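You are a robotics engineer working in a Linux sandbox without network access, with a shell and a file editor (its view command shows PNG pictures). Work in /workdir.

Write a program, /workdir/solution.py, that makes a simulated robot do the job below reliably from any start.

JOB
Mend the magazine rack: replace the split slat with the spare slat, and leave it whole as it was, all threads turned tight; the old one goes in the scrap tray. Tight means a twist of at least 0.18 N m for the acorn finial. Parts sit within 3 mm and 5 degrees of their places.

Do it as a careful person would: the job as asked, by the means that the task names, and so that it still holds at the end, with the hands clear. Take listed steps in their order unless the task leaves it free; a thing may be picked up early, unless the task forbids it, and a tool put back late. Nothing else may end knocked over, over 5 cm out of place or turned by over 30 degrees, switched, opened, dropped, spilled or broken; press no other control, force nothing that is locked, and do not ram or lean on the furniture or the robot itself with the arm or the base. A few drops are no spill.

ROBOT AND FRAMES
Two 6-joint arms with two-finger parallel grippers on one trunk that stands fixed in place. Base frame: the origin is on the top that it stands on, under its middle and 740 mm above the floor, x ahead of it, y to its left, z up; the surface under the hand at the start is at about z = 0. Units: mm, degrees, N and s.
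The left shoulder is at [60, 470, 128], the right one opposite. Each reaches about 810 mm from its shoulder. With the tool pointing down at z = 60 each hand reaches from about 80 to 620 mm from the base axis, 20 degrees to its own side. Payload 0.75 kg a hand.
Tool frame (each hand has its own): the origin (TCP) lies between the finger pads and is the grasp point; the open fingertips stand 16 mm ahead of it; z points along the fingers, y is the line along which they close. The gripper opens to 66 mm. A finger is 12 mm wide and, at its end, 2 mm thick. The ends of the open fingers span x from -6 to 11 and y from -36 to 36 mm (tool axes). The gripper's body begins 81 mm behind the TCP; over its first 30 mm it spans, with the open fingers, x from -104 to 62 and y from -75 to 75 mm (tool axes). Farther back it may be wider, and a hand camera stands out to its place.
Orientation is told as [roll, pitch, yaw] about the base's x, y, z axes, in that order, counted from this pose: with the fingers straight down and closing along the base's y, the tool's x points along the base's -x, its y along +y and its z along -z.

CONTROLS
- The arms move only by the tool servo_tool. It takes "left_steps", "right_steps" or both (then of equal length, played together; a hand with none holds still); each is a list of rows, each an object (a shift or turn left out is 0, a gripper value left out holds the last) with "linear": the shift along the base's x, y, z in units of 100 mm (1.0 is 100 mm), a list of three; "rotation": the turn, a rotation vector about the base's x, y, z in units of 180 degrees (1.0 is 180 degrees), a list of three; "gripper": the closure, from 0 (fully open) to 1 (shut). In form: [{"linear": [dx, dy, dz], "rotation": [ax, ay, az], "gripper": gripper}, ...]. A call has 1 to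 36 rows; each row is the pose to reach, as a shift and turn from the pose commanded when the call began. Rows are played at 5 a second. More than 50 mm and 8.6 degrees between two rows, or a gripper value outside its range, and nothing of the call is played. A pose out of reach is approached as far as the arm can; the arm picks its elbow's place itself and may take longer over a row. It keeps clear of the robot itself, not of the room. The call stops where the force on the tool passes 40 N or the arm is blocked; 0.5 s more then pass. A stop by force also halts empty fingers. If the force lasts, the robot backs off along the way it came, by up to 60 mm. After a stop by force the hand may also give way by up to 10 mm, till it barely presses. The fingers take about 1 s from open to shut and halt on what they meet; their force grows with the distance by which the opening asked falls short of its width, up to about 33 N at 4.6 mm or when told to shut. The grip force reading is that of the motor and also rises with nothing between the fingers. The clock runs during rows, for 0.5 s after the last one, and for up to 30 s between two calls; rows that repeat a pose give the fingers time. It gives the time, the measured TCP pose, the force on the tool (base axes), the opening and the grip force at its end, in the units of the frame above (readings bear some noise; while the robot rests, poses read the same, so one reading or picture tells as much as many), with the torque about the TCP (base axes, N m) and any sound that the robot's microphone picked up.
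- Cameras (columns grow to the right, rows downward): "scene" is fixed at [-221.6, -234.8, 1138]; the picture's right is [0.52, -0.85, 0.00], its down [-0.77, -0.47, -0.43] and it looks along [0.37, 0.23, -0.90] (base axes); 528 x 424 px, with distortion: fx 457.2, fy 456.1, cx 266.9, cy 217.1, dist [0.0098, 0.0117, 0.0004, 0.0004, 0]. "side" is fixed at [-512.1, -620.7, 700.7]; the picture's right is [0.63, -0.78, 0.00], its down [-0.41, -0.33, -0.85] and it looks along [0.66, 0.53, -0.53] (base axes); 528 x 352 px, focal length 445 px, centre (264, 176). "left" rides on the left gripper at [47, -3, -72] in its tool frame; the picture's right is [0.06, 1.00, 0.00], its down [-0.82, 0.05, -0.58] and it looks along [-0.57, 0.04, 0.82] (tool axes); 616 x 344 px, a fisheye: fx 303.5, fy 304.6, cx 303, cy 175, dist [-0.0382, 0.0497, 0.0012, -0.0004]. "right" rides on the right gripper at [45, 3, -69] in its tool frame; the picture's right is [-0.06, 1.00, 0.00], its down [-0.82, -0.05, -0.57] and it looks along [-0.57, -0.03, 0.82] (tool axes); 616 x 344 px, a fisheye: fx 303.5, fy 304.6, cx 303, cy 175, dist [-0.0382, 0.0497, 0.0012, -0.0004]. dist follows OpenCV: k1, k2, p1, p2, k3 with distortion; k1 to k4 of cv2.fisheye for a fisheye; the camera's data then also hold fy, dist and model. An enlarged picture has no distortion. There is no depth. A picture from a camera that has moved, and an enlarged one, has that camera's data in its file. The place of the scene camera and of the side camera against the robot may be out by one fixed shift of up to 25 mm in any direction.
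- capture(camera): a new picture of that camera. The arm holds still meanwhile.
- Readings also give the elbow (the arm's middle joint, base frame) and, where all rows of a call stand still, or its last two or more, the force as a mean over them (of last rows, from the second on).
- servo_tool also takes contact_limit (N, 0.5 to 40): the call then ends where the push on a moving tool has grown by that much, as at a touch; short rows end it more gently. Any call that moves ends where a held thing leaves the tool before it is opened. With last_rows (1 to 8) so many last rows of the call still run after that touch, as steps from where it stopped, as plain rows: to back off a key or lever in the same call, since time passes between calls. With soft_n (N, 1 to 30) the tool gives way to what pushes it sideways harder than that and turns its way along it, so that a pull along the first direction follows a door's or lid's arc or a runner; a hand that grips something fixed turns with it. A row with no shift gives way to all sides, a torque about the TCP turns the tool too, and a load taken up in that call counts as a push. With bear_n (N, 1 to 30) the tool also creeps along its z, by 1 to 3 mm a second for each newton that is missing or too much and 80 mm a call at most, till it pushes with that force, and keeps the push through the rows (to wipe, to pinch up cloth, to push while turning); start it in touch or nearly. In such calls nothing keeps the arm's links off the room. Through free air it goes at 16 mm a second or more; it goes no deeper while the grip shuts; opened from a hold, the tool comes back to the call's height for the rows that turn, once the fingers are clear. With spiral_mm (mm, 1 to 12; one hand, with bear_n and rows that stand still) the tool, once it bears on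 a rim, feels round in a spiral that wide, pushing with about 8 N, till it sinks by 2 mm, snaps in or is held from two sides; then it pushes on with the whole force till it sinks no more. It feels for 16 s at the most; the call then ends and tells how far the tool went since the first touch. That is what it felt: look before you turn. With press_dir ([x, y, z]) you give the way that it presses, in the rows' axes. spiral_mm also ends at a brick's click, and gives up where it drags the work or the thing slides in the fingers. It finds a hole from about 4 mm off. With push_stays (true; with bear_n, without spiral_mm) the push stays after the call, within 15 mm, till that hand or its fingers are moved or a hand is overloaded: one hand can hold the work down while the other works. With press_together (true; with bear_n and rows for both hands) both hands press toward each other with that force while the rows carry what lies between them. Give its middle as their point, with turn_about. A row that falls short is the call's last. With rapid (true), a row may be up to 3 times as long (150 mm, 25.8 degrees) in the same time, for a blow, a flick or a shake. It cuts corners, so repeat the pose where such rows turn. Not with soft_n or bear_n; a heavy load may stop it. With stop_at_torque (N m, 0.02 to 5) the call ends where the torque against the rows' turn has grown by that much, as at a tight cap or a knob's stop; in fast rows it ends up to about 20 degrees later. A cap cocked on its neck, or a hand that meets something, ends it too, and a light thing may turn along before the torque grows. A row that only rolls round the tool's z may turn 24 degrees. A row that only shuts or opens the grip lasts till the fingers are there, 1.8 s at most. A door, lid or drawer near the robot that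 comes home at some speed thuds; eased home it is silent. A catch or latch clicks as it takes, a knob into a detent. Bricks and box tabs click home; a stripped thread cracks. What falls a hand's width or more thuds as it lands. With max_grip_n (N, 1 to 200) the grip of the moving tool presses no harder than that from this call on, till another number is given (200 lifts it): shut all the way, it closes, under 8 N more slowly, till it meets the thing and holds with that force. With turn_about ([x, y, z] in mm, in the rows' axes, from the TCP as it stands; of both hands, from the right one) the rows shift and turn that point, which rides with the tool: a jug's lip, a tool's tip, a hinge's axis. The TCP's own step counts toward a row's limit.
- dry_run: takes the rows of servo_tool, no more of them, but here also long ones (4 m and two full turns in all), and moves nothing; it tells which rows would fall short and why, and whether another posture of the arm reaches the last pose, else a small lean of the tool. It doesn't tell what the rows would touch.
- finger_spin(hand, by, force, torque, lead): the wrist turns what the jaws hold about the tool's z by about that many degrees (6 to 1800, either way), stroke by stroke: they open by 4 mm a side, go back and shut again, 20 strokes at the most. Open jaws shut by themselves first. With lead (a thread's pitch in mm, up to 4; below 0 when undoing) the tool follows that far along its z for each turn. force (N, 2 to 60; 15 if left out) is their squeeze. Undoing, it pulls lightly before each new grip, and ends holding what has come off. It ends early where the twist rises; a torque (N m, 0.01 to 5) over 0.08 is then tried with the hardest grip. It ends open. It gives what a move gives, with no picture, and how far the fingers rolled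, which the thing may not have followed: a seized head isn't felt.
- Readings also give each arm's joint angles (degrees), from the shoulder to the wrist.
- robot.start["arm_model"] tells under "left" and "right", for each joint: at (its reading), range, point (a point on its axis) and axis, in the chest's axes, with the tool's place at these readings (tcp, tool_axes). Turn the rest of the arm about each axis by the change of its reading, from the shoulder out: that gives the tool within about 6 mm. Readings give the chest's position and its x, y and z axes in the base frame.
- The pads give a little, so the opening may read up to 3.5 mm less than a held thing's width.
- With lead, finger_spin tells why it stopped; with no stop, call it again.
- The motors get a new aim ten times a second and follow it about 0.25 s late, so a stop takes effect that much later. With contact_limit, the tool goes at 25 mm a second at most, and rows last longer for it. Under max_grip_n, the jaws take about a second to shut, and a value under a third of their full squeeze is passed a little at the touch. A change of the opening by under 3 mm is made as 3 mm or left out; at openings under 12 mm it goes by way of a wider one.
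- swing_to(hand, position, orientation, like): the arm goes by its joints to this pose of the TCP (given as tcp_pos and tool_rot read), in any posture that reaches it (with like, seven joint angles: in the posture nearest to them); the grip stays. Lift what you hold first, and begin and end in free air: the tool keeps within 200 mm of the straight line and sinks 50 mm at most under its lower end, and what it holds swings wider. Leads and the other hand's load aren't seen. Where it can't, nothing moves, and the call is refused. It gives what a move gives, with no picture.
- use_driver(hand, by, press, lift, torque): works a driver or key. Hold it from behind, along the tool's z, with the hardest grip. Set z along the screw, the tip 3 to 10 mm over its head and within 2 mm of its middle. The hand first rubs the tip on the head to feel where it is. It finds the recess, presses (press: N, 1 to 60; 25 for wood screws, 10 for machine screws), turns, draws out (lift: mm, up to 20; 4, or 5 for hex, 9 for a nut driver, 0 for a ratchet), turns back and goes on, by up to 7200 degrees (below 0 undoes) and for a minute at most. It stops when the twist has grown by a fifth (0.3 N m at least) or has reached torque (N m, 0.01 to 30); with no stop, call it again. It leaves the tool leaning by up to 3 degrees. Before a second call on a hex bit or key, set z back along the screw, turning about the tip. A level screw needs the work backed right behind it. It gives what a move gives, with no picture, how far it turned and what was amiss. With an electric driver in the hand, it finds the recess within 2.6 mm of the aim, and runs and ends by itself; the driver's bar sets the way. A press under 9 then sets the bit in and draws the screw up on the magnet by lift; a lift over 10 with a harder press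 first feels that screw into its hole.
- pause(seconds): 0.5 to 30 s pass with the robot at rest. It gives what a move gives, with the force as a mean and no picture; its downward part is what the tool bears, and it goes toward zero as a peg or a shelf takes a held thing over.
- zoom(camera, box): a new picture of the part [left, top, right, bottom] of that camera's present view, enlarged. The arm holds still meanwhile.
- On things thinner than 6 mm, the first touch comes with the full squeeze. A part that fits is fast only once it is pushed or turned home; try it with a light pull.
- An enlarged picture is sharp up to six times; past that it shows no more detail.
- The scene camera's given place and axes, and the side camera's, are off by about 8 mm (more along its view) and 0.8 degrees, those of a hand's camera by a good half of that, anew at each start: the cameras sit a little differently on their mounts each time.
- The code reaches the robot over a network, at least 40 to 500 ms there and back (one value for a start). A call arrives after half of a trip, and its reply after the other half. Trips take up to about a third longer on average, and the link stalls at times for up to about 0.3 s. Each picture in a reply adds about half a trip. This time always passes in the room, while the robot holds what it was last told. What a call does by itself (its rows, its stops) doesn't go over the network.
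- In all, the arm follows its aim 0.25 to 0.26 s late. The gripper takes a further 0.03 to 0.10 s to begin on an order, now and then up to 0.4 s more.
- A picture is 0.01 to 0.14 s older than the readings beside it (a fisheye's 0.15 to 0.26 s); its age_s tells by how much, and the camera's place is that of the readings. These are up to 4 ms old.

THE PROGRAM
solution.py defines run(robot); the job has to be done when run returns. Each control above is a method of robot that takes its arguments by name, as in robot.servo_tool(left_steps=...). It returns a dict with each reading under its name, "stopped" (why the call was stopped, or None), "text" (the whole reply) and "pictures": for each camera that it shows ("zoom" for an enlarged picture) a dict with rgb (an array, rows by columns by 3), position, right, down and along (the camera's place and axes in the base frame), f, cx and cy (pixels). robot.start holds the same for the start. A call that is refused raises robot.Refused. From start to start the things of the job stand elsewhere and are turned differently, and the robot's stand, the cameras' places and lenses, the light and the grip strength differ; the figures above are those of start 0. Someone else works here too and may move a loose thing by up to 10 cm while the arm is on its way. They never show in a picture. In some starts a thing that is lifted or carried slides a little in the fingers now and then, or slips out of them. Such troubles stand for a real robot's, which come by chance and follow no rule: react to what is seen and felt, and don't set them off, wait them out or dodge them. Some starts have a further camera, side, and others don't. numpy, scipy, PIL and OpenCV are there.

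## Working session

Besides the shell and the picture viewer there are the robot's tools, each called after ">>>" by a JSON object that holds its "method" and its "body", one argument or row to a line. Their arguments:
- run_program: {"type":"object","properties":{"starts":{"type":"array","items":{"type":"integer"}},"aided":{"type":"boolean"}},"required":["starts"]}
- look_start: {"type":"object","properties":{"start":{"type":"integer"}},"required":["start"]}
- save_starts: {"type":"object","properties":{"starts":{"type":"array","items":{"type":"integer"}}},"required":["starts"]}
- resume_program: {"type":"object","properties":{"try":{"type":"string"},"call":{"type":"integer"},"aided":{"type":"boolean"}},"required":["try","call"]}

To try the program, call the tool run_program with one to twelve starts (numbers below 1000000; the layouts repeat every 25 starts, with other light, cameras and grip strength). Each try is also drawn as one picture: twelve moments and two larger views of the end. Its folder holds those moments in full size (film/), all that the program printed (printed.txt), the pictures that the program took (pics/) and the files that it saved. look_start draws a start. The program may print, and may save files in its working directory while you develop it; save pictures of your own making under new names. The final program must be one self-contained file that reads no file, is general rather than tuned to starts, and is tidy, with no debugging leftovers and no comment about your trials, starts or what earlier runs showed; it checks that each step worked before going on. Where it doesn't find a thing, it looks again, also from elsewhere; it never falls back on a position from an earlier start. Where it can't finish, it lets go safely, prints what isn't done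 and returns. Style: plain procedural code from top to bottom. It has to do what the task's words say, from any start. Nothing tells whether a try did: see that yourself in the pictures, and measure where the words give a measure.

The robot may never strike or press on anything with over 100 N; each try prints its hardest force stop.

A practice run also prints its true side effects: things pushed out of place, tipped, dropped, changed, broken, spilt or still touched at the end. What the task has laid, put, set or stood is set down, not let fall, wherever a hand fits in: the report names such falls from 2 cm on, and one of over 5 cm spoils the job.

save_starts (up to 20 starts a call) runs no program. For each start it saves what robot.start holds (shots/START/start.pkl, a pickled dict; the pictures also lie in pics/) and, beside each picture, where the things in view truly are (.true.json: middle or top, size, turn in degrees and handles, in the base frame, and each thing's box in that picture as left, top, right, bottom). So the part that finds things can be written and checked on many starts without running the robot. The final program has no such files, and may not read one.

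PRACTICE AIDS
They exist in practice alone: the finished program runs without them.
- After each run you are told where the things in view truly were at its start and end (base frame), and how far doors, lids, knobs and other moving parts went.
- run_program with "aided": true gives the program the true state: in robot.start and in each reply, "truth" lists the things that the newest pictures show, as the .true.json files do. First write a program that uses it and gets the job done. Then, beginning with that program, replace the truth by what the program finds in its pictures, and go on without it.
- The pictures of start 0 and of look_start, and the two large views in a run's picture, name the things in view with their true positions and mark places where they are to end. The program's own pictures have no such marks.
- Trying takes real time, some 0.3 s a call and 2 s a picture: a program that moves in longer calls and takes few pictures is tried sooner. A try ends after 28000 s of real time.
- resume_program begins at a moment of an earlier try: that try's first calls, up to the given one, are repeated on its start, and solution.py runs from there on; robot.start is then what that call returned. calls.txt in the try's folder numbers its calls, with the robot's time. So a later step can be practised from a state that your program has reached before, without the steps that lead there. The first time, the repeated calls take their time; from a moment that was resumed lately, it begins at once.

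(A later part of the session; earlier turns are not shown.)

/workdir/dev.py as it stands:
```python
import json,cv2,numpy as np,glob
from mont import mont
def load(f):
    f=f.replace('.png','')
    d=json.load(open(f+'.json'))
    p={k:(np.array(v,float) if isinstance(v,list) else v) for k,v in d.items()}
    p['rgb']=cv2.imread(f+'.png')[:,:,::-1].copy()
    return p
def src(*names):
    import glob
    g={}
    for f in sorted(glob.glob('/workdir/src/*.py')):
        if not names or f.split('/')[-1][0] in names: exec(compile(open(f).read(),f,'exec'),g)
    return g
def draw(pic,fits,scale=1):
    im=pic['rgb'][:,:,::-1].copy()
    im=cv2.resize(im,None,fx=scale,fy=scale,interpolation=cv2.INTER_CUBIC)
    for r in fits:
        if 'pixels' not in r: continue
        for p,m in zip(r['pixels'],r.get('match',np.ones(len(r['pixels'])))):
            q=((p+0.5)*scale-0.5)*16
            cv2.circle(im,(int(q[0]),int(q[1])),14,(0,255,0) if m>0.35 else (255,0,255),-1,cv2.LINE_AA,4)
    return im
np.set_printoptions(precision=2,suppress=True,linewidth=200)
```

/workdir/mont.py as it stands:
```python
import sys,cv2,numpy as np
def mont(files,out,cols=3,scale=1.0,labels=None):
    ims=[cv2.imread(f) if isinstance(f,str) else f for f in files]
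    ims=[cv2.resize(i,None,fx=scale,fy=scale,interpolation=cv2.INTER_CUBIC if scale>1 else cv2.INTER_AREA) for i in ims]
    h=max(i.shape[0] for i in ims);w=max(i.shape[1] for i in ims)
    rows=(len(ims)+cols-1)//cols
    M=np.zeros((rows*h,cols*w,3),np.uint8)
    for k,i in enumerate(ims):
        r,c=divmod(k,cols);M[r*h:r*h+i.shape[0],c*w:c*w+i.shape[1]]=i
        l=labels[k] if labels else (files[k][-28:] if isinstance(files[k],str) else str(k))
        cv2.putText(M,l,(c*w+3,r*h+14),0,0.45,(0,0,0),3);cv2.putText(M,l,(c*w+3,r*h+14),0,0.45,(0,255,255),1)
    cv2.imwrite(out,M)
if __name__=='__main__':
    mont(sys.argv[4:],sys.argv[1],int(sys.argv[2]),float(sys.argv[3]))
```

View /workdir/v/a.png

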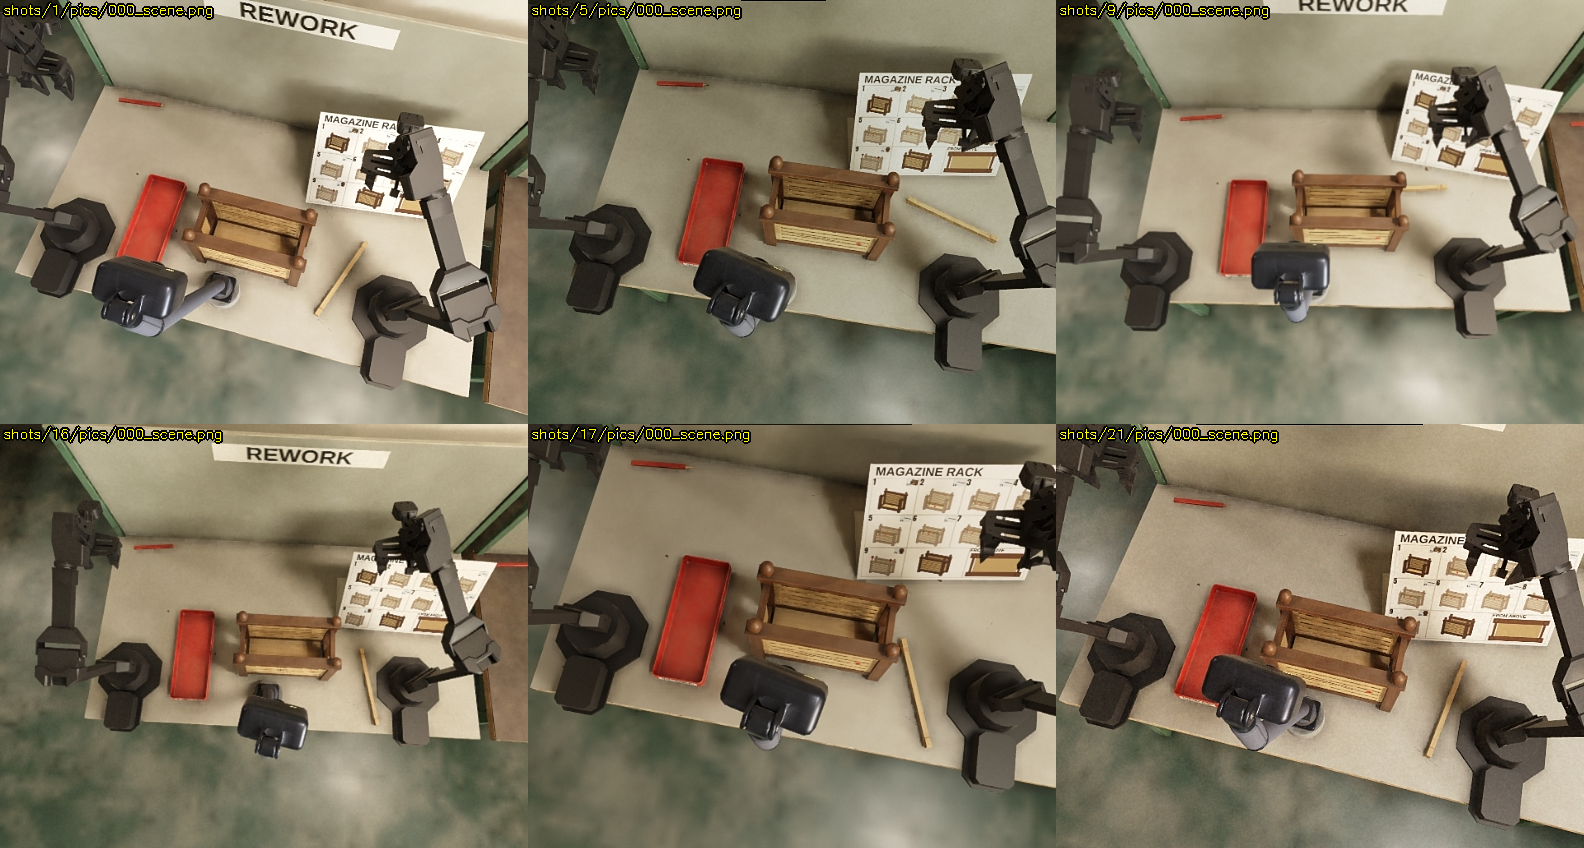

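View /workdir/v/b.png

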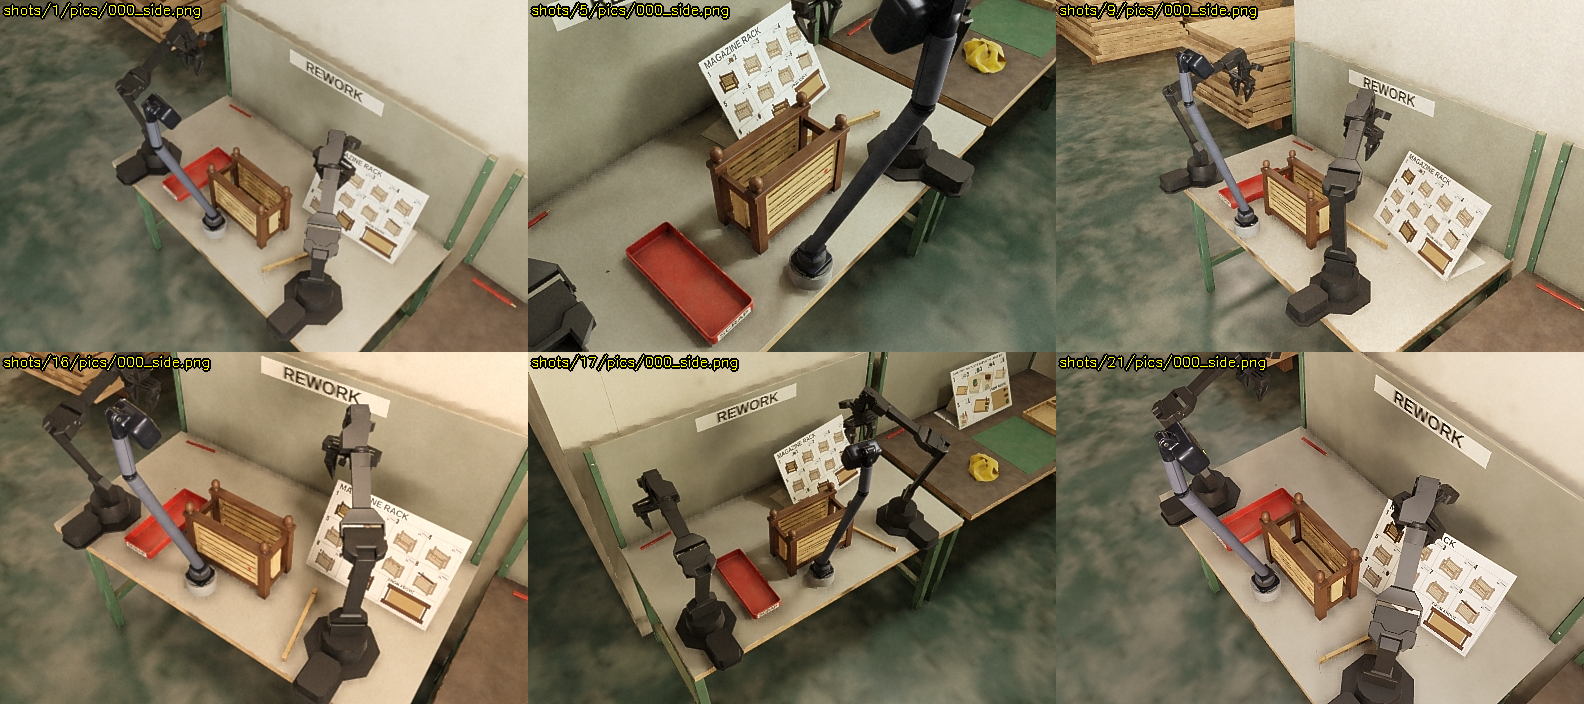

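```bash
cd /workdir && ls && wc -l src/*.py devrun.py dev.py solution.py && cat src/a_geom.py src/b_fit.py
```

```text
__pycache__
ba.py
cal.pkl
dev.py
devrun.py
lib0.py
mont.py
pics
runs
shots
solution.py
src
start0
summ.py
t1.py
t10.py
t11.py
t12.py
t13.py
t14.py
t15.py
t2.py
t3.py
t4.py
t5.py
t6.py
t7.py
t8.py
t9.py
v
  124 src/a_geom.py
  202 src/b_fit.py
   59 src/c_things.py
  232 src/d_world.py
  146 src/e_motion.py
   30 devrun.py
   24 dev.py
   39 solution.py
  856 total
import cv2
import numpy as np
from scipy.ndimage import gaussian_filter1d
from scipy.optimize import least_squares
from scipy.spatial import ConvexHull
from scipy.spatial.transform import Rotation

# ---------------------------------------------------------------- poses (4 x 4, mm and degrees)

X, Y, Z = np.eye(3)
FINGERS_DOWN = np.diag([-1.0, 1.0, -1.0])


def turn(vector):
    return cv2.Rodrigues(np.radians(np.asarray(vector, float)))[0]


def turn_of(matrix):
    return Rotation.from_matrix(matrix[:3, :3]).as_rotvec(degrees=True)


def pose(place=(0, 0, 0), axes=None):
    result = np.eye(4)
    result[:3, 3] = place
    if axes is not None:
        result[:3, :3] = axes
    return result


def shift(x=0.0, y=0.0, z=0.0):
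    return pose((x, y, z))


def spin(vector, about=(0, 0, 0)):
    axes = turn(vector)
    return pose(about - axes @ np.asarray(about, float), axes)


def inverse(frame):
    return pose(-frame[:3, :3].T @ frame[:3, 3], frame[:3, :3].T)


def carry(frame, points):
    return np.asarray(points, float) @ frame[:3, :3].T + frame[:3, 3]


def nudged(frame, step):
    """The frame shifted by step[:3] and turned by step[3:], in its own axes."""
    return frame @ pose(step[:3], turn(step[3:]))


def offset(frame, other):
    """The step that nudges frame into other."""
    between = inverse(frame) @ other
    return np.r_[between[:3, 3], turn_of(between)]


def heading(frame):
    return np.degrees(np.arctan2(frame[1, 0], frame[0, 0]))


def upright(x, y, z, yaw):
    return pose((x, y, z), turn(Z * yaw))


def unit(vectors):
    return vectors / np.maximum(np.linalg.norm(vectors, axis=-1, keepdims=True), 1e-9)


def wrapped(angle, period=360.0):
    return (angle + period / 2) % period - period / 2


# ---------------------------------------------------------------- cameras

def stated_pose(picture):
    axes = np.column_stack([picture["right"], picture["down"], picture["along"]])
    return pose(picture["position"], Rotation.from_matrix(axes).as_matrix())


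def project(picture, points):
    """Pixels of points that are given in the camera's axes."""
    x, y, z = np.moveaxis(np.asarray(points, float), -1, 0)
    k = picture.get("dist", np.zeros(5))
    if picture.get("model") == "fisheye":
        radius = np.maximum(np.hypot(x, y), 1e-9)
        a = np.minimum(np.arctan2(radius, z), 1.6)
        scale = a * (1 + k[0] * a ** 2 + k[1] * a ** 4 + k[2] * a ** 6 + k[3] * a ** 8) / radius
        u, v = x * scale, y * scale
    else:
        x, y = np.clip(np.array([x, y]) / np.maximum(z, 1e-3), -3, 3)
        r2 = x * x + y * y
        scale = 1 + k[0] * r2 + k[1] * r2 ** 2
        u = x * scale + 2 * k[2] * x * y + k[3] * (r2 + 2 * x * x)
        v = y * scale + k[2] * (r2 + 2 * y * y) + 2 * k[3] * x * y
    f = picture["f"]
    return np.stack([f * u + picture["cx"] - 0.5, picture.get("fy", f) * v + picture["cy"] - 0.5], -1)


def inside(picture, pixels, margin=0):
    rows, columns = picture["rgb"].shape[:2]
    return np.all((pixels >= margin) & (pixels <= np.array([columns, rows]) - 1 - margin), axis=-1)


def sample(image, pixels):
    flat = np.asarray(pixels, np.float32).reshape(-1, 2)
    grid = np.resize(flat, (len(flat) // 512 + 1, 512, 2))
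    values = cv2.remap(image, grid, None, cv2.INTER_LINEAR, borderMode=cv2.BORDER_REPLICATE)
    return values.reshape((-1,) + image.shape[2:])[:len(flat)].reshape(pixels.shape[:-1] + image.shape[2:])


# From the logarithms of red, green and blue to brightness, redness and yellowness.
SHADES = np.array([[0.3, 1, 0], [0.5, -1, 1], [0.2, 0, -1]], np.float32)


def colours(picture):
    if "colours" not in picture:
        picture["colours"] = picture["rgb"].astype(np.float32)
    return picture["colours"]


def shades(picture):
    """Brightness, redness and yellowness, on a scale that the light's strength does not change."""
    return np.log(colours(picture) + 14) @ SHADES

# ---------------------------------------------------------------- convex solids and their outlines

AIR, WALNUT, ASH, STEEL, RED, ROBOT = range(6)


def solid(corners, stuff, bevel=0.0):
    corners = np.asarray(corners, float)
    hull = ConvexHull(corners)
    planes, face = np.unique(hull.equations.round(4) + 0.0, axis=0, return_inverse=True)
    ends, faces = [], []
    for facet, neighbours in enumerate(hull.neighbors):
        for k, other in enumerate(neighbours):
            if face[facet] < face[other]:
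                ends.append(corners[np.delete(hull.simplices[facet], k)])
                faces.append((face[facet], face[other]))
    return {"planes": planes, "ends": np.array(ends), "faces": np.array(faces), "stuff": stuff, "bevel": bevel}


def block(xs, ys, zs, stuff, bevel=0.0):
    return solid([(x, y, z) for x in xs for y in ys for z in zs], stuff, bevel)


def lathed(profile, stuff, sides=20):
    angles = np.arange(sides) * 2 * np.pi / sides
    return solid([(r * np.cos(a), r * np.sin(a), z) for r, z in profile for a in angles], stuff)


def placed(solids, frame):
    result = []
    for part in solids:
        planes = part["planes"] @ inverse(frame)
        result.append(dict(part, planes=planes, ends=carry(frame, part["ends"])))
    return result


def cast(solids, rays):
    """Distance, stuff and face normal of what each ray from the origin meets first."""
    distance = np.full(len(rays), 1e6)
    stuff = np.full(len(rays), AIR)
    normal = np.zeros((len(rays), 3))
    for part in solids:
        planes = part["planes"]
        rate = rays @ planes[:, :3].T
        reach = -planes[:, 3] / np.where(np.abs(rate) < 1e-9, 1e-9, rate)
        entries = np.where(rate < -1e-9, reach, -1e9)
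        entry = entries.max(1)
        hit = (entry < np.where(rate >= -1e-9, reach, 1e9).min(1)) & (entry > 0) & (entry < distance)
        distance[hit], stuff[hit] = entry[hit], part["stuff"]
        normal[hit] = planes[entries[hit].argmax(1), :3]
    return distance, stuff, normal


def outline(picture, solids, others, spacing):
    """Points on the edges of solids (camera's axes) that should show, and the stuff on each side."""
    points, tangents, owners = [], [], []
    for number, part in enumerate(solids):
        facing = part["planes"][part["faces"], 3] > 0
        normals = part["planes"][part["faces"], :3]
        sharp = np.sum(normals[:, 0] * normals[:, 1], 1) < 0.6
        rim = facing[:, 0] != facing[:, 1]
        keep = rim | (facing[:, 0] & sharp)
        start, span = part["ends"][keep, 0], np.diff(part["ends"][keep], axis=1)[:, 0]
        angle = np.linalg.norm(unit(start + span) - unit(start), axis=1)
        count = np.clip(np.round(angle * picture["f"] / spacing), 1, 150).astype(int)
        edge = np.repeat(np.arange(len(count)), count)
        share = (np.arange(len(edge)) - np.repeat(np.cumsum(count) - count, count) + 0.5) / count[edge]
        near, far = (np.linalg.norm(p, axis=1)[edge] for p in (start, start + span))
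        share = share * near / (share * near + (1 - share) * far)
        point, tangent = start[edge] + span[edge] * share[:, None], unit(span)[edge]
        both = normals[keep].sum(1)[edge]
        outward = unit(np.cross(point, tangent))
        outward *= np.sign(np.sum(outward * both, 1))[:, None]
        rounding = np.where(rim[keep][edge, None], outward, unit(both)) - both
        points.append(point + part["bevel"] * rounding)
        tangents.append(tangent)
        owners.append(np.column_stack([point, np.full(len(edge), number)]))
    points, tangents, owners = np.vstack(points), np.vstack(tangents), np.vstack(owners)
    keep = inside(picture, project(picture, points), 4) & (points[:, 2] > 15)
    points, tangents, owners = points[keep], tangents[keep], owners[keep]
    corners = owners[:, :3]
    depth = np.linalg.norm(corners, axis=1)
    across = unit(np.cross(corners, tangents))
    gap = across * (depth * 1.2 / picture["f"])[:, None]
    scene = solids + others
    seen = cast(scene, unit(corners))[0] > depth - 0.6
    (d0, s0, n0), (d1, s1, n1) = (cast(scene, unit(corners + sign * gap)) for sign in (-1, 1))
    flush = (s0 == s1) & (np.sum(n0 * n1, 1) > 0.9) & (np.abs(d0 - d1) < 0.15 * depth)
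    fingers = np.array([part["stuff"] == ROBOT for part in solids])[owners[:, 3].astype(int)]
    keep = seen & ~flush & np.where(fingers, s0 != s1, (s0 != ROBOT) & (s1 != ROBOT)) & (np.minimum(d0, d1) < depth + 30)
    return {"points": points[keep], "tangents": tangents[keep], "across": across[keep],
            "before": s0[keep], "behind": s1[keep], "owner": owners[keep, 3].astype(int)}


# ---------------------------------------------------------------- fitting outlines to a picture

# Typical brightness, redness and yellowness of each stuff, against the bench.
LOOKS = np.array([[0, 0, 0], [-0.7, 0.35, 0.15], [0.0, 0.12, 0.35], [0, 0, -0.1], [-0.5, 1.0, -0.05], [-1.2, 0, -0.1]])
CHANNEL_WEIGHT = np.array([1.0, 2.5, 2.0])


def edge_evidence(picture, edges, reach):
    """Looks across each expected edge; gives its pixel, its normal, and the places and strengths of steps."""
    points = edges["points"]
    pixels = project(picture, points)
    along = unit(project(picture, points + 0.2 * edges["tangents"]) - pixels)
    normal = along[:, ::-1] * [1, -1]
    normal *= np.sign(np.sum(normal * (project(picture, points + 0.2 * edges["across"]) - pixels), 1))[:, None]
    steps = np.arange(-reach - 3, reach + 4)
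    line = pixels[:, None] + steps[:, None] * normal[:, None]
    rows = np.array([sample(colours(picture), line + k * along[:, None]) for k in (-2, 0, 2)])
    level = gaussian_filter1d(rows.mean(0), 0.9, axis=1) + 14
    steep = gaussian_filter1d(rows.mean(0), 0.9, axis=1, order=1)
    slope = steep / level @ SHADES * CHANNEL_WEIGHT
    size = np.linalg.norm(slope, axis=2)
    steep = np.linalg.norm(steep @ SHADES * CHANNEL_WEIGHT, axis=2)
    askew = gaussian_filter1d(rows[2] - rows[0], 0.9, axis=1) / level @ SHADES * CHANNEL_WEIGHT
    askew = np.linalg.norm(askew, axis=2) / 4
    expected = unit((LOOKS[edges["behind"]] - LOOKS[edges["before"]]) * CHANNEL_WEIGHT)
    agreement = np.einsum("nsc,nc->ns", unit(slope), expected)
    trust = np.where((edges["before"] == edges["behind"])[:, None], 0.35, np.clip(0.55 + 0.6 * agreement, 0.15, 1))
    strength = trust * size ** 2 / (size ** 2 + 0.05 ** 2) * np.exp(-(askew / (0.4 * size + 1e-6)) ** 2)
    left, middle, right = steep[:, 2:-4], steep[:, 3:-3], steep[:, 4:-2]
    peak = (middle >= left) & (middle > right) & inside(picture, line[:, 3:-3], 2)
    place = steps[3:-3] + 0.5 * (left - right) / np.minimum(left - 2 * middle + right, -1e-6)
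    strength = np.where(peak, strength[:, 3:-3], 0)
    best = np.argsort(-strength, axis=1)[:, :2 + reach // 3]
    return pixels, normal, np.take_along_axis(place, best, 1), np.take_along_axis(strength, best, 1)


def support(moves, places, strengths, blur):
    """How well edges that are moved by so many pixels meet a step, and the steps that they meet."""
    match = strengths * np.exp(-0.5 * ((places - moves[..., None]) / blur) ** 2)
    best = match.argmax(-1)[..., None]
    return np.take_along_axis(match, best, -1)[..., 0], np.take_along_axis(np.broadcast_to(places, match.shape), best, -1)[..., 0]


def settle(slopes, places, strengths, guesses, centre, blurs, worth):
    """Climbs from each guess to the nearest best fit; gives the best of them and its information."""
    for blur in blurs:
        weight, target = support(guesses @ slopes.T, places, strengths, blur)
        weight = weight * worth / blur ** 2
        information = np.einsum("gn,ni,nj->gij", weight, slopes, slopes, optimize=True) + np.eye(len(centre))
        guesses = np.linalg.solve(information, ((weight * target) @ slopes + centre)[..., None])[..., 0]
    scores = support(guesses @ slopes.T, places, strengths, blurs[-1])[0].sum(1) * worth
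    best = np.argmax(scores - 0.5 * np.sum((guesses - centre) ** 2, 1))
    return guesses[best], information[best]


def fit(picture, solids, guess, freedom, others=(), spacing=6.0, worth=0.25):
    """Fits the pose of solids in the camera's axes.

    The columns of freedom are the steps (see nudged) by which the guess may well be wrong.
    Gives the pose, the share of the outline that was found, and the covariance of the step."""
    random = np.random.default_rng(0)
    state = np.zeros(freedom.shape[1])
    spread = np.eye(len(state))
    result = {"pose": guess, "share": 0.0, "count": 0, "cover": freedom @ freedom.T}
    for stage in range(5):
        frame = nudged(guess, freedom @ state)
        edges = outline(picture, placed(solids, frame), list(others), spacing)
        if len(edges["points"]) < 8:
            return result
        own = carry(inverse(frame), edges["points"])
        flow = np.stack([project(picture, carry(nudged(guess, freedom @ (state + step)), own))
                         for step in 0.01 * np.eye(len(state))], -1)
        flow = (flow - project(picture, edges["points"])[..., None]) / 0.01
        doubt = np.percentile(np.linalg.norm(flow @ spread, axis=(1, 2)), 70)
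        reach = int(np.clip(2.5 * doubt + 2, 4, 60))
        pixels, normal, places, strengths = edge_evidence(picture, edges, reach)
        slopes = np.einsum("nc,nck->nk", normal, flow)
        guesses = np.zeros((1, len(state)))
        if doubt > 1.5:
            trials = np.vstack([guesses, random.normal(size=(2500, len(state))) @ spread.T])
            few = random.permutation(len(slopes))[:250]
            grid = np.arange(-reach, reach + 1.0)
            blur = max(1.5, doubt / 6)
            table = support(np.repeat(grid[:, None], len(few), 1), places[few], strengths[few], blur)[0]
            index = np.clip(np.round(trials @ slopes[few].T).astype(int) + reach, 0, 2 * reach)
            rank = np.argsort(-table[index, np.arange(len(few))].sum(1))
            guesses = np.vstack([guesses, trials[rank[:24]]])
        blurs = np.geomspace(max(1.2, doubt / 5), 0.8, 12)
        step, information = settle(slopes, places, strengths, guesses, -state, blurs, worth)
        state = state + step
        spread = spread * min(0.35, 4 / max(doubt, 1e-3))
        if doubt <= 1.5 and np.abs(slopes @ step).max() < 1.5:
            break
    match = support(slopes @ step, places, strengths, 0.9)[0]
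    ideal = np.where(edges["before"] == edges["behind"], 0.35, 1.0)
    return {"pose": nudged(guess, freedom @ state), "share": match.sum() / ideal.sum(), "count": match.sum(),
            "cover": freedom @ np.linalg.inv(information) @ freedom.T,
            "edges": edges, "pixels": pixels + normal * (slopes @ step)[:, None], "match": match / ideal,
            "miss": support(slopes @ step, places, strengths, 2.0)[1] - slopes @ step, "normal": normal}


def freedom_about(frame, pivot, shifts, turns):
    """Steps of frame for shifts along, and turns about, the axes of pivot (both in the same axes)."""
    steps = np.diag(np.r_[np.broadcast_to(shifts, 3), np.broadcast_to(turns, 3)].astype(float))
    steps = steps[np.diag(steps) > 0]
    between = inverse(pivot) @ frame
    return np.column_stack([offset(frame, nudged(pivot, 0.01 * step) @ between) / 0.01 for step in steps])
```

```bash
cd /workdir && cat src/c_things.py src/d_world.py
```

```text
# ---------------------------------------------------------------- the shapes of the things

HAND_BODY = [block(*spans, ROBOT) for spans in (
    ((-32, 32), (-76, 76), (-112, -78)), ((-106, -25), (-26, 26), (-145, -80)),
    ((30, 64), (-18, 18), (-100, -58)), ((-40, 40), (-40, 40), (-235, -110)))]


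def finger_solids(opening):
    """The two blades of a gripper in its tool frame, then all that lies behind them."""
    blade = [(7.7, 0, 16), (7.7, 2, 16), (-2, 0, 16), (-2, 2, 16), (15, 3.6, -20), (15, 17.5, -20),
             (-29.5, 7.7, -60), (-29.5, 25, -60), (15, 7.7, -60)]
    bulge = [(18 + 11 * np.cos(a), y, -30 + 11 * np.sin(a)) for a in np.arange(8) * np.pi / 4 for y in (5, 33)]
    root = [(x, y, z) for x in (-20, 20) for y, z in ((12, -25), (20, -25), (12, -60), (40, -60))]
    return [solid((np.array(shape) + Y * opening / 2) * [1, side, 1], ROBOT)
            for shape in (blade, bulge, root) for side in (-1, 1)] + HAND_BODY


# A slat's frame has its origin in the middle, y along it and z up; so has the rail's.
SLAT_END, SLAT_HEIGHT = 130.0, 24.85
SLAT = [block((-6, 6), (-108, 108), (-9.4, 9.4), ASH, 0.6)] + [
    solid([(x, side * y, up * z) for x in (-6, 6) for up in (-1, 1)
           for y, z in ((108, 10.4), (110, 12.4), (128, 12.4), (130, 10.4))], ASH, 0.4) for side in (-1, 1)]
RAIL = [block((-16, 16), (-156, 156), (-8, 8), WALNUT, 1.0)]
# A finial's frame has its origin in the middle of its foot.
FINIAL = [lathed([(10.5, 0), (10.5, 6), (8, 9)], WALNUT, 16),
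          lathed([(8, 10), (13, 13), (14, 16), (14, 24), (12.5, 30), (8.5, 35.5), (3, 38)], WALNUT, 16)]

# The rack's frame has its origin on the bench, under the middle of the side that comes apart; x points
# to the other side.
DEPTH, POST_Y, POST_TOP, RAIL_TOP, STUD_TOP, SLAT_FLOOR = 124.0, 136.0, 196.0, 212.0, 222.7, 44.0
STUD = [lathed([(2.9, POST_TOP), (2.9, STUD_TOP - 1.2), (1.9, STUD_TOP)], STEEL, 12)]


def slat_seat(level):
    return shift(z=SLAT_FLOOR + (level + 0.5) * SLAT_HEIGHT)


def rack_solids(slats=6, rail=True, finials=(-1, 1)):
    parts = [block((7, DEPTH - 7), (-126, 126), (18, 24), ASH)]
    for x in (0, DEPTH):
        parts.append(block((x - 7, x + 7), (-122, 122), (18, 44), WALNUT, 1.0))
    for side in (-1, 1):
        y = side * POST_Y
        parts.append(block((DEPTH - 14, DEPTH + 14), (y - 14, y + 14), (0, POST_TOP), WALNUT, 1.0))
        parts.append(block((-14, 14), (side * 130.8, side * 150), (0, POST_TOP), WALNUT, 1.0))
        parts += [block(xs, (side * 122, side * 130.8), (0, POST_TOP), WALNUT, 1.0) for xs in ((-14, -6.3), (6.3, 14))]
        parts += [block((14, DEPTH - 14), (y - 7, y + 7), zs, WALNUT, 1.0) for zs in ((18, 44), (156, 182))]
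        parts.append(block((DEPTH / 2 - 20, DEPTH / 2 + 20), (y - 4, y + 4), (44, 156), ASH, 0.5))
        parts += placed(FINIAL, shift(DEPTH, y, RAIL_TOP))
        parts += placed(FINIAL, shift(0, y, RAIL_TOP)) if side in finials else placed(STUD, shift(y=y))
    parts += placed(RAIL, shift(DEPTH, 0, POST_TOP + 8))
    for x, count in ((0, slats), (DEPTH, 6)):
        parts.append(block((x - 6, x + 6), (-130, 130), (47, SLAT_FLOOR + count * SLAT_HEIGHT - 3), ASH, 0.6))
    if rail:
        parts += placed(RAIL, shift(z=POST_TOP + 8))
    else:
        parts += placed(SLAT[1:], slat_seat(slats - 1))
    return parts


# ---------------------------------------------------------------- what is known, and how well
# Every uncertain quantity (an arm's errors, a camera's mount, a thing's pose) is a frame of six numbers
# that hangs on a parent. One Kalman filter holds them all, so each picture improves all that it bears on.

HANDS = ("left", "right")
SIDE = {"left": 1, "right": -1}
JOINTS = [0, 1, 3, 4, 5, 6]
PLAY = np.array([0.45, 0.45, 0.45, 0.1, 0.1, 0.1])
ON_BENCH = np.array([1, 1, 0, 0, 0, 1])


def arm_chain(world, hand, angles):
    """The tool's pose at these joint angles, and its change per degree of each joint."""
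    model = world["models"][hand]
    frame = shift(*world["chest"])
    axes, points = [], []
    for joint, angle in zip(JOINTS, angles):
        axis, point = unit(np.array(model["axis"][joint])), np.array(model["point"][joint])
        axes.append(frame[:3, :3] @ axis)
        points.append(carry(frame, point))
        frame = frame @ spin(axis * (angle - model["at"][joint]), point)
    tool = frame @ pose(model["tcp"], Rotation.from_matrix(np.transpose(model["tool_axes"])).as_matrix())
    return tool, np.vstack([np.radians(np.cross(axes, tool[:3, 3] - points)).T, np.transpose(axes)])


def angles_for(world, hand, tool, start):
    """The joint angles near start that bring the ideal arm to the pose tool, or None."""
    angles = np.array(start, float)
    for _ in range(40):
        frame, rates = arm_chain(world, hand, angles)
        miss = np.r_[tool[:3, 3] - frame[:3, 3], turn_of(tool[:3, :3] @ frame[:3, :3].T)]
        if np.abs(miss).max() < 0.01:
            return angles
        step = np.linalg.lstsq(rates, miss, rcond=1e-4)[0]
        angles += step * min(1, 25 / np.abs(step).max())
    return None


def located(world, name, frames=None):
    frames = frames or world["frames"]
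    if name is None:
        return np.eye(4)
    if name in HANDS:
        ideal = arm_chain(world, name, world["angles"][name] + frames[name + " joints"])[0]
        return base_error(world, name, frames) @ ideal @ frames[name + " tool"] @ frames[name + " play"]
    return located(world, world["parent"][name], frames) @ frames[name]


def base_error(world, hand, frames):
    foot = shift(*world["models"][hand]["point"][1])
    return foot @ frames[hand + " base"] @ inverse(foot)


def ancestry(world, name):
    if name in HANDS:
        return {name + part for part in (" joints", " base", " tool", " play")}
    return set() if name is None else {name} | ancestry(world, world["parent"][name])


def stepped(value, step):
    return value + step if value.ndim == 1 else nudged(value, step)


def slot(world, name):
    start = 6 * list(world["frames"]).index(name)
    return slice(start, start + 6)


def define(world, name, value, doubts, parent=None):
    if name not in world["frames"]:
        world["cover"] = np.pad(world["cover"], (0, 6))
    world["frames"][name], world["parent"][name] = value, parent
    rows = slot(world, name)
    world["cover"][rows] = world["cover"][:, rows] = 0
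    loosen(world, name, doubts)


def loosen(world, name, doubts):
    rows = slot(world, name)
    world["cover"][rows, rows] += np.diag(np.square(doubts) + 1e-6)


def relation(world, origin, name):
    """The pose of name in the axes of origin, and its change with everything that is uncertain."""
    def between(frames):
        return inverse(located(world, origin, frames)) @ located(world, name, frames)

    frames = world["frames"]
    now = between(frames)
    slopes = np.zeros((6, len(world["cover"])))
    for key in ancestry(world, origin) ^ ancestry(world, name):
        changes = [offset(now, between({**frames, key: stepped(frames[key], step)})) for step in 0.01 * np.eye(6)]
        slopes[:, slot(world, key)] = np.transpose(changes) / 0.01
    return now, slopes


def doubt_of(world, origin, name):
    slopes = relation(world, origin, name)[1]
    return np.sqrt(np.diag(slopes @ world["cover"] @ slopes.T))


def hang(world, name, parent):
    """From now on name moves with parent."""
    value, slopes = relation(world, parent, name)
    change = np.eye(len(world["cover"]))
    change[slot(world, name)] = slopes
    world["cover"] = change @ world["cover"] @ change.T
    world["frames"][name], world["parent"][name] = value, parent


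def force_onto(world, name, value, keep, doubts):
    """Gives name a new value; only the steps marked in keep are still in doubt as they were."""
    rows = slot(world, name)
    world["frames"][name] = value
    world["cover"][rows] *= np.reshape(keep, (6, 1))
    world["cover"][:, rows] *= keep
    loosen(world, name, doubts)


def learn(world, slopes, expected, step, left_over):
    gain = world["cover"] @ slopes.T @ np.linalg.inv(expected)
    change = gain @ step
    world["cover"] = world["cover"] - gain @ (expected - left_over) @ gain.T
    world["cover"] = (world["cover"] + world["cover"].T) / 2
    for name, value in world["frames"].items():
        world["frames"][name] = stepped(value, change[slot(world, name)])


def read_pose(reading, hand):
    axes = Rotation.from_euler("xyz", reading[hand + "_tool_rot"], degrees=True).as_matrix()
    return pose(reading[hand + "_tcp_pos"], axes @ FINGERS_DOWN)


def take_reading(world, reading):
    """Takes in a reply. The play of an arm that has moved is no longer what it was."""
    world["reading"] = reading
    for hand in HANDS:
        told = np.array(reading[hand + "_joint angles"])[JOINTS]
        angles = angles_for(world, hand, read_pose(reading, hand), told)
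        angles = told if angles is None else angles
        travel = np.abs(angles - world["angles"].get(hand, angles)).max()
        world["angles"][hand] = angles
        if travel > 0.01:
            kept = 0.93 * np.exp(-travel / 25)
            play = nudged(np.eye(4), kept * offset(np.eye(4), world["frames"][hand + " play"]))
            force_onto(world, hand + " play", play, np.full(6, kept), PLAY * np.sqrt(1 - kept ** 2))
    return reading


def new_world(robot):
    start = robot.start
    world = {"robot": robot, "models": start["arm_model"], "chest": (0, 0, round(start["chest position"][2])),
             "frames": {}, "parent": {}, "cover": np.zeros((0, 0)), "angles": {}, "shapes": {}, "stated": {},
             "lens": {}, "command": {}, "lag": {}, "sure": {}}
    take_reading(world, start)
    for hand in HANDS:
        define(world, hand + " joints", np.zeros(6), (0.8, 0.6, 0.6, 2.5, 1.8, 3.0))
        define(world, hand + " base", np.eye(4), (6, 6, 3, 0.4, 0.4, 0.1))
        define(world, hand + " tool", np.eye(4), (1.2, 1.0, 1.2, 0.3, 0.3, 0.3))
        define(world, hand + " play", np.eye(4), PLAY)
        world["command"][hand] = read_pose(start, hand)
        world["lag"][hand] = USUAL_LAG.copy()
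        world["sure"][hand] = False
    for camera, picture in start["pictures"].items():
        world["lens"][camera] = picture
        if camera in HANDS:
            world["stated"][camera] = inverse(read_pose(start, camera)) @ stated_pose(picture)
            define(world, camera + " camera", world["stated"][camera], (3.5, 3.5, 6, 0.5, 0.5, 0.5), camera)
        else:
            world["stated"][camera] = stated_pose(picture)
            define(world, camera + " camera", stated_pose(picture), (12, 12, 18, 0.8, 0.8, 0.8))
    return world


# ---------------------------------------------------------------- looking

def viewed(world, camera, picture):
    """Hangs the picture's own frame (an enlarged one is turned) on its camera."""
    stated = world["stated"][camera]
    if camera in HANDS:
        stated = read_pose(world["reading"], camera) @ stated
    turned = (inverse(stated) @ stated_pose(picture))[:3, :3]
    enlarged = "model" not in picture and picture["f"] > 1.05 * world["lens"][camera]["f"]
    define(world, "picture", pose(axes=turned if enlarged else None), (0.1, 0.1, 0.2, 0.05, 0.05, 0.05), camera + " camera")
    return picture


def snap(world, camera, points=None, margin=15):
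    """A new picture; enlarged to the given points (base frame) where that gains detail."""
    lens = world["lens"][camera]
    rows, columns = lens["rgb"].shape[:2]
    if points is not None:
        pixels = project(lens, carry(inverse(located(world, camera + " camera")), points))
        low = np.clip(pixels.min(0) - margin, 0, [columns - 60, rows - 60])
        high = np.clip(pixels.max(0) + margin, low + 60, [columns, rows])
        if np.max(high - low) < 0.6 * columns:
            box = [int(value) for value in (*low, *high)]
            return viewed(world, camera, world["robot"].zoom(camera=camera, box=box)["pictures"]["zoom"])
    return viewed(world, camera, world["robot"].capture(camera=camera)["pictures"][camera])


def shape_of(world, name):
    if name in HANDS:
        return finger_solids(world["reading"][name + "_opening"])
    return world["shapes"][name]


def sight(world, picture, name, solids=None, hidden_by=(), least=0.35, spacing=6.0):
    """Finds name in the newest picture and learns from it. Gives the share of its outline that was found."""
    solids = solids or shape_of(world, name)
    guess, slopes = relation(world, "picture", name)
    expected = slopes @ world["cover"] @ slopes.T + np.diag(np.square([0.15, 0.15, 0.15, 0.05, 0.05, 0.05]))
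    back = inverse(located(world, "picture"))
    others = placed(hidden_by, guess)
    for other in (*HANDS, *world["shapes"]):
        if other != name:
            others += placed(shape_of(world, other), back @ located(world, other))
    found = fit(picture, solids, guess, np.linalg.cholesky(expected), others, spacing)
    step = offset(guess, found["pose"])
    surprise = np.sqrt(step @ np.linalg.solve(expected, step))
    good = found["share"] >= least and found["count"] >= 8 and surprise < 6
    TRACE(world, picture, name, found, step, surprise, good)
    if good:
        learn(world, slopes, expected, step, found["cover"])
    return found["share"] if good else 0.0


def sight_fingers(world, picture, hand):
    fingers = shape_of(world, hand)
    return sight(world, picture, hand, fingers[:2], fingers[2:], least=0.72, spacing=3.0)
```

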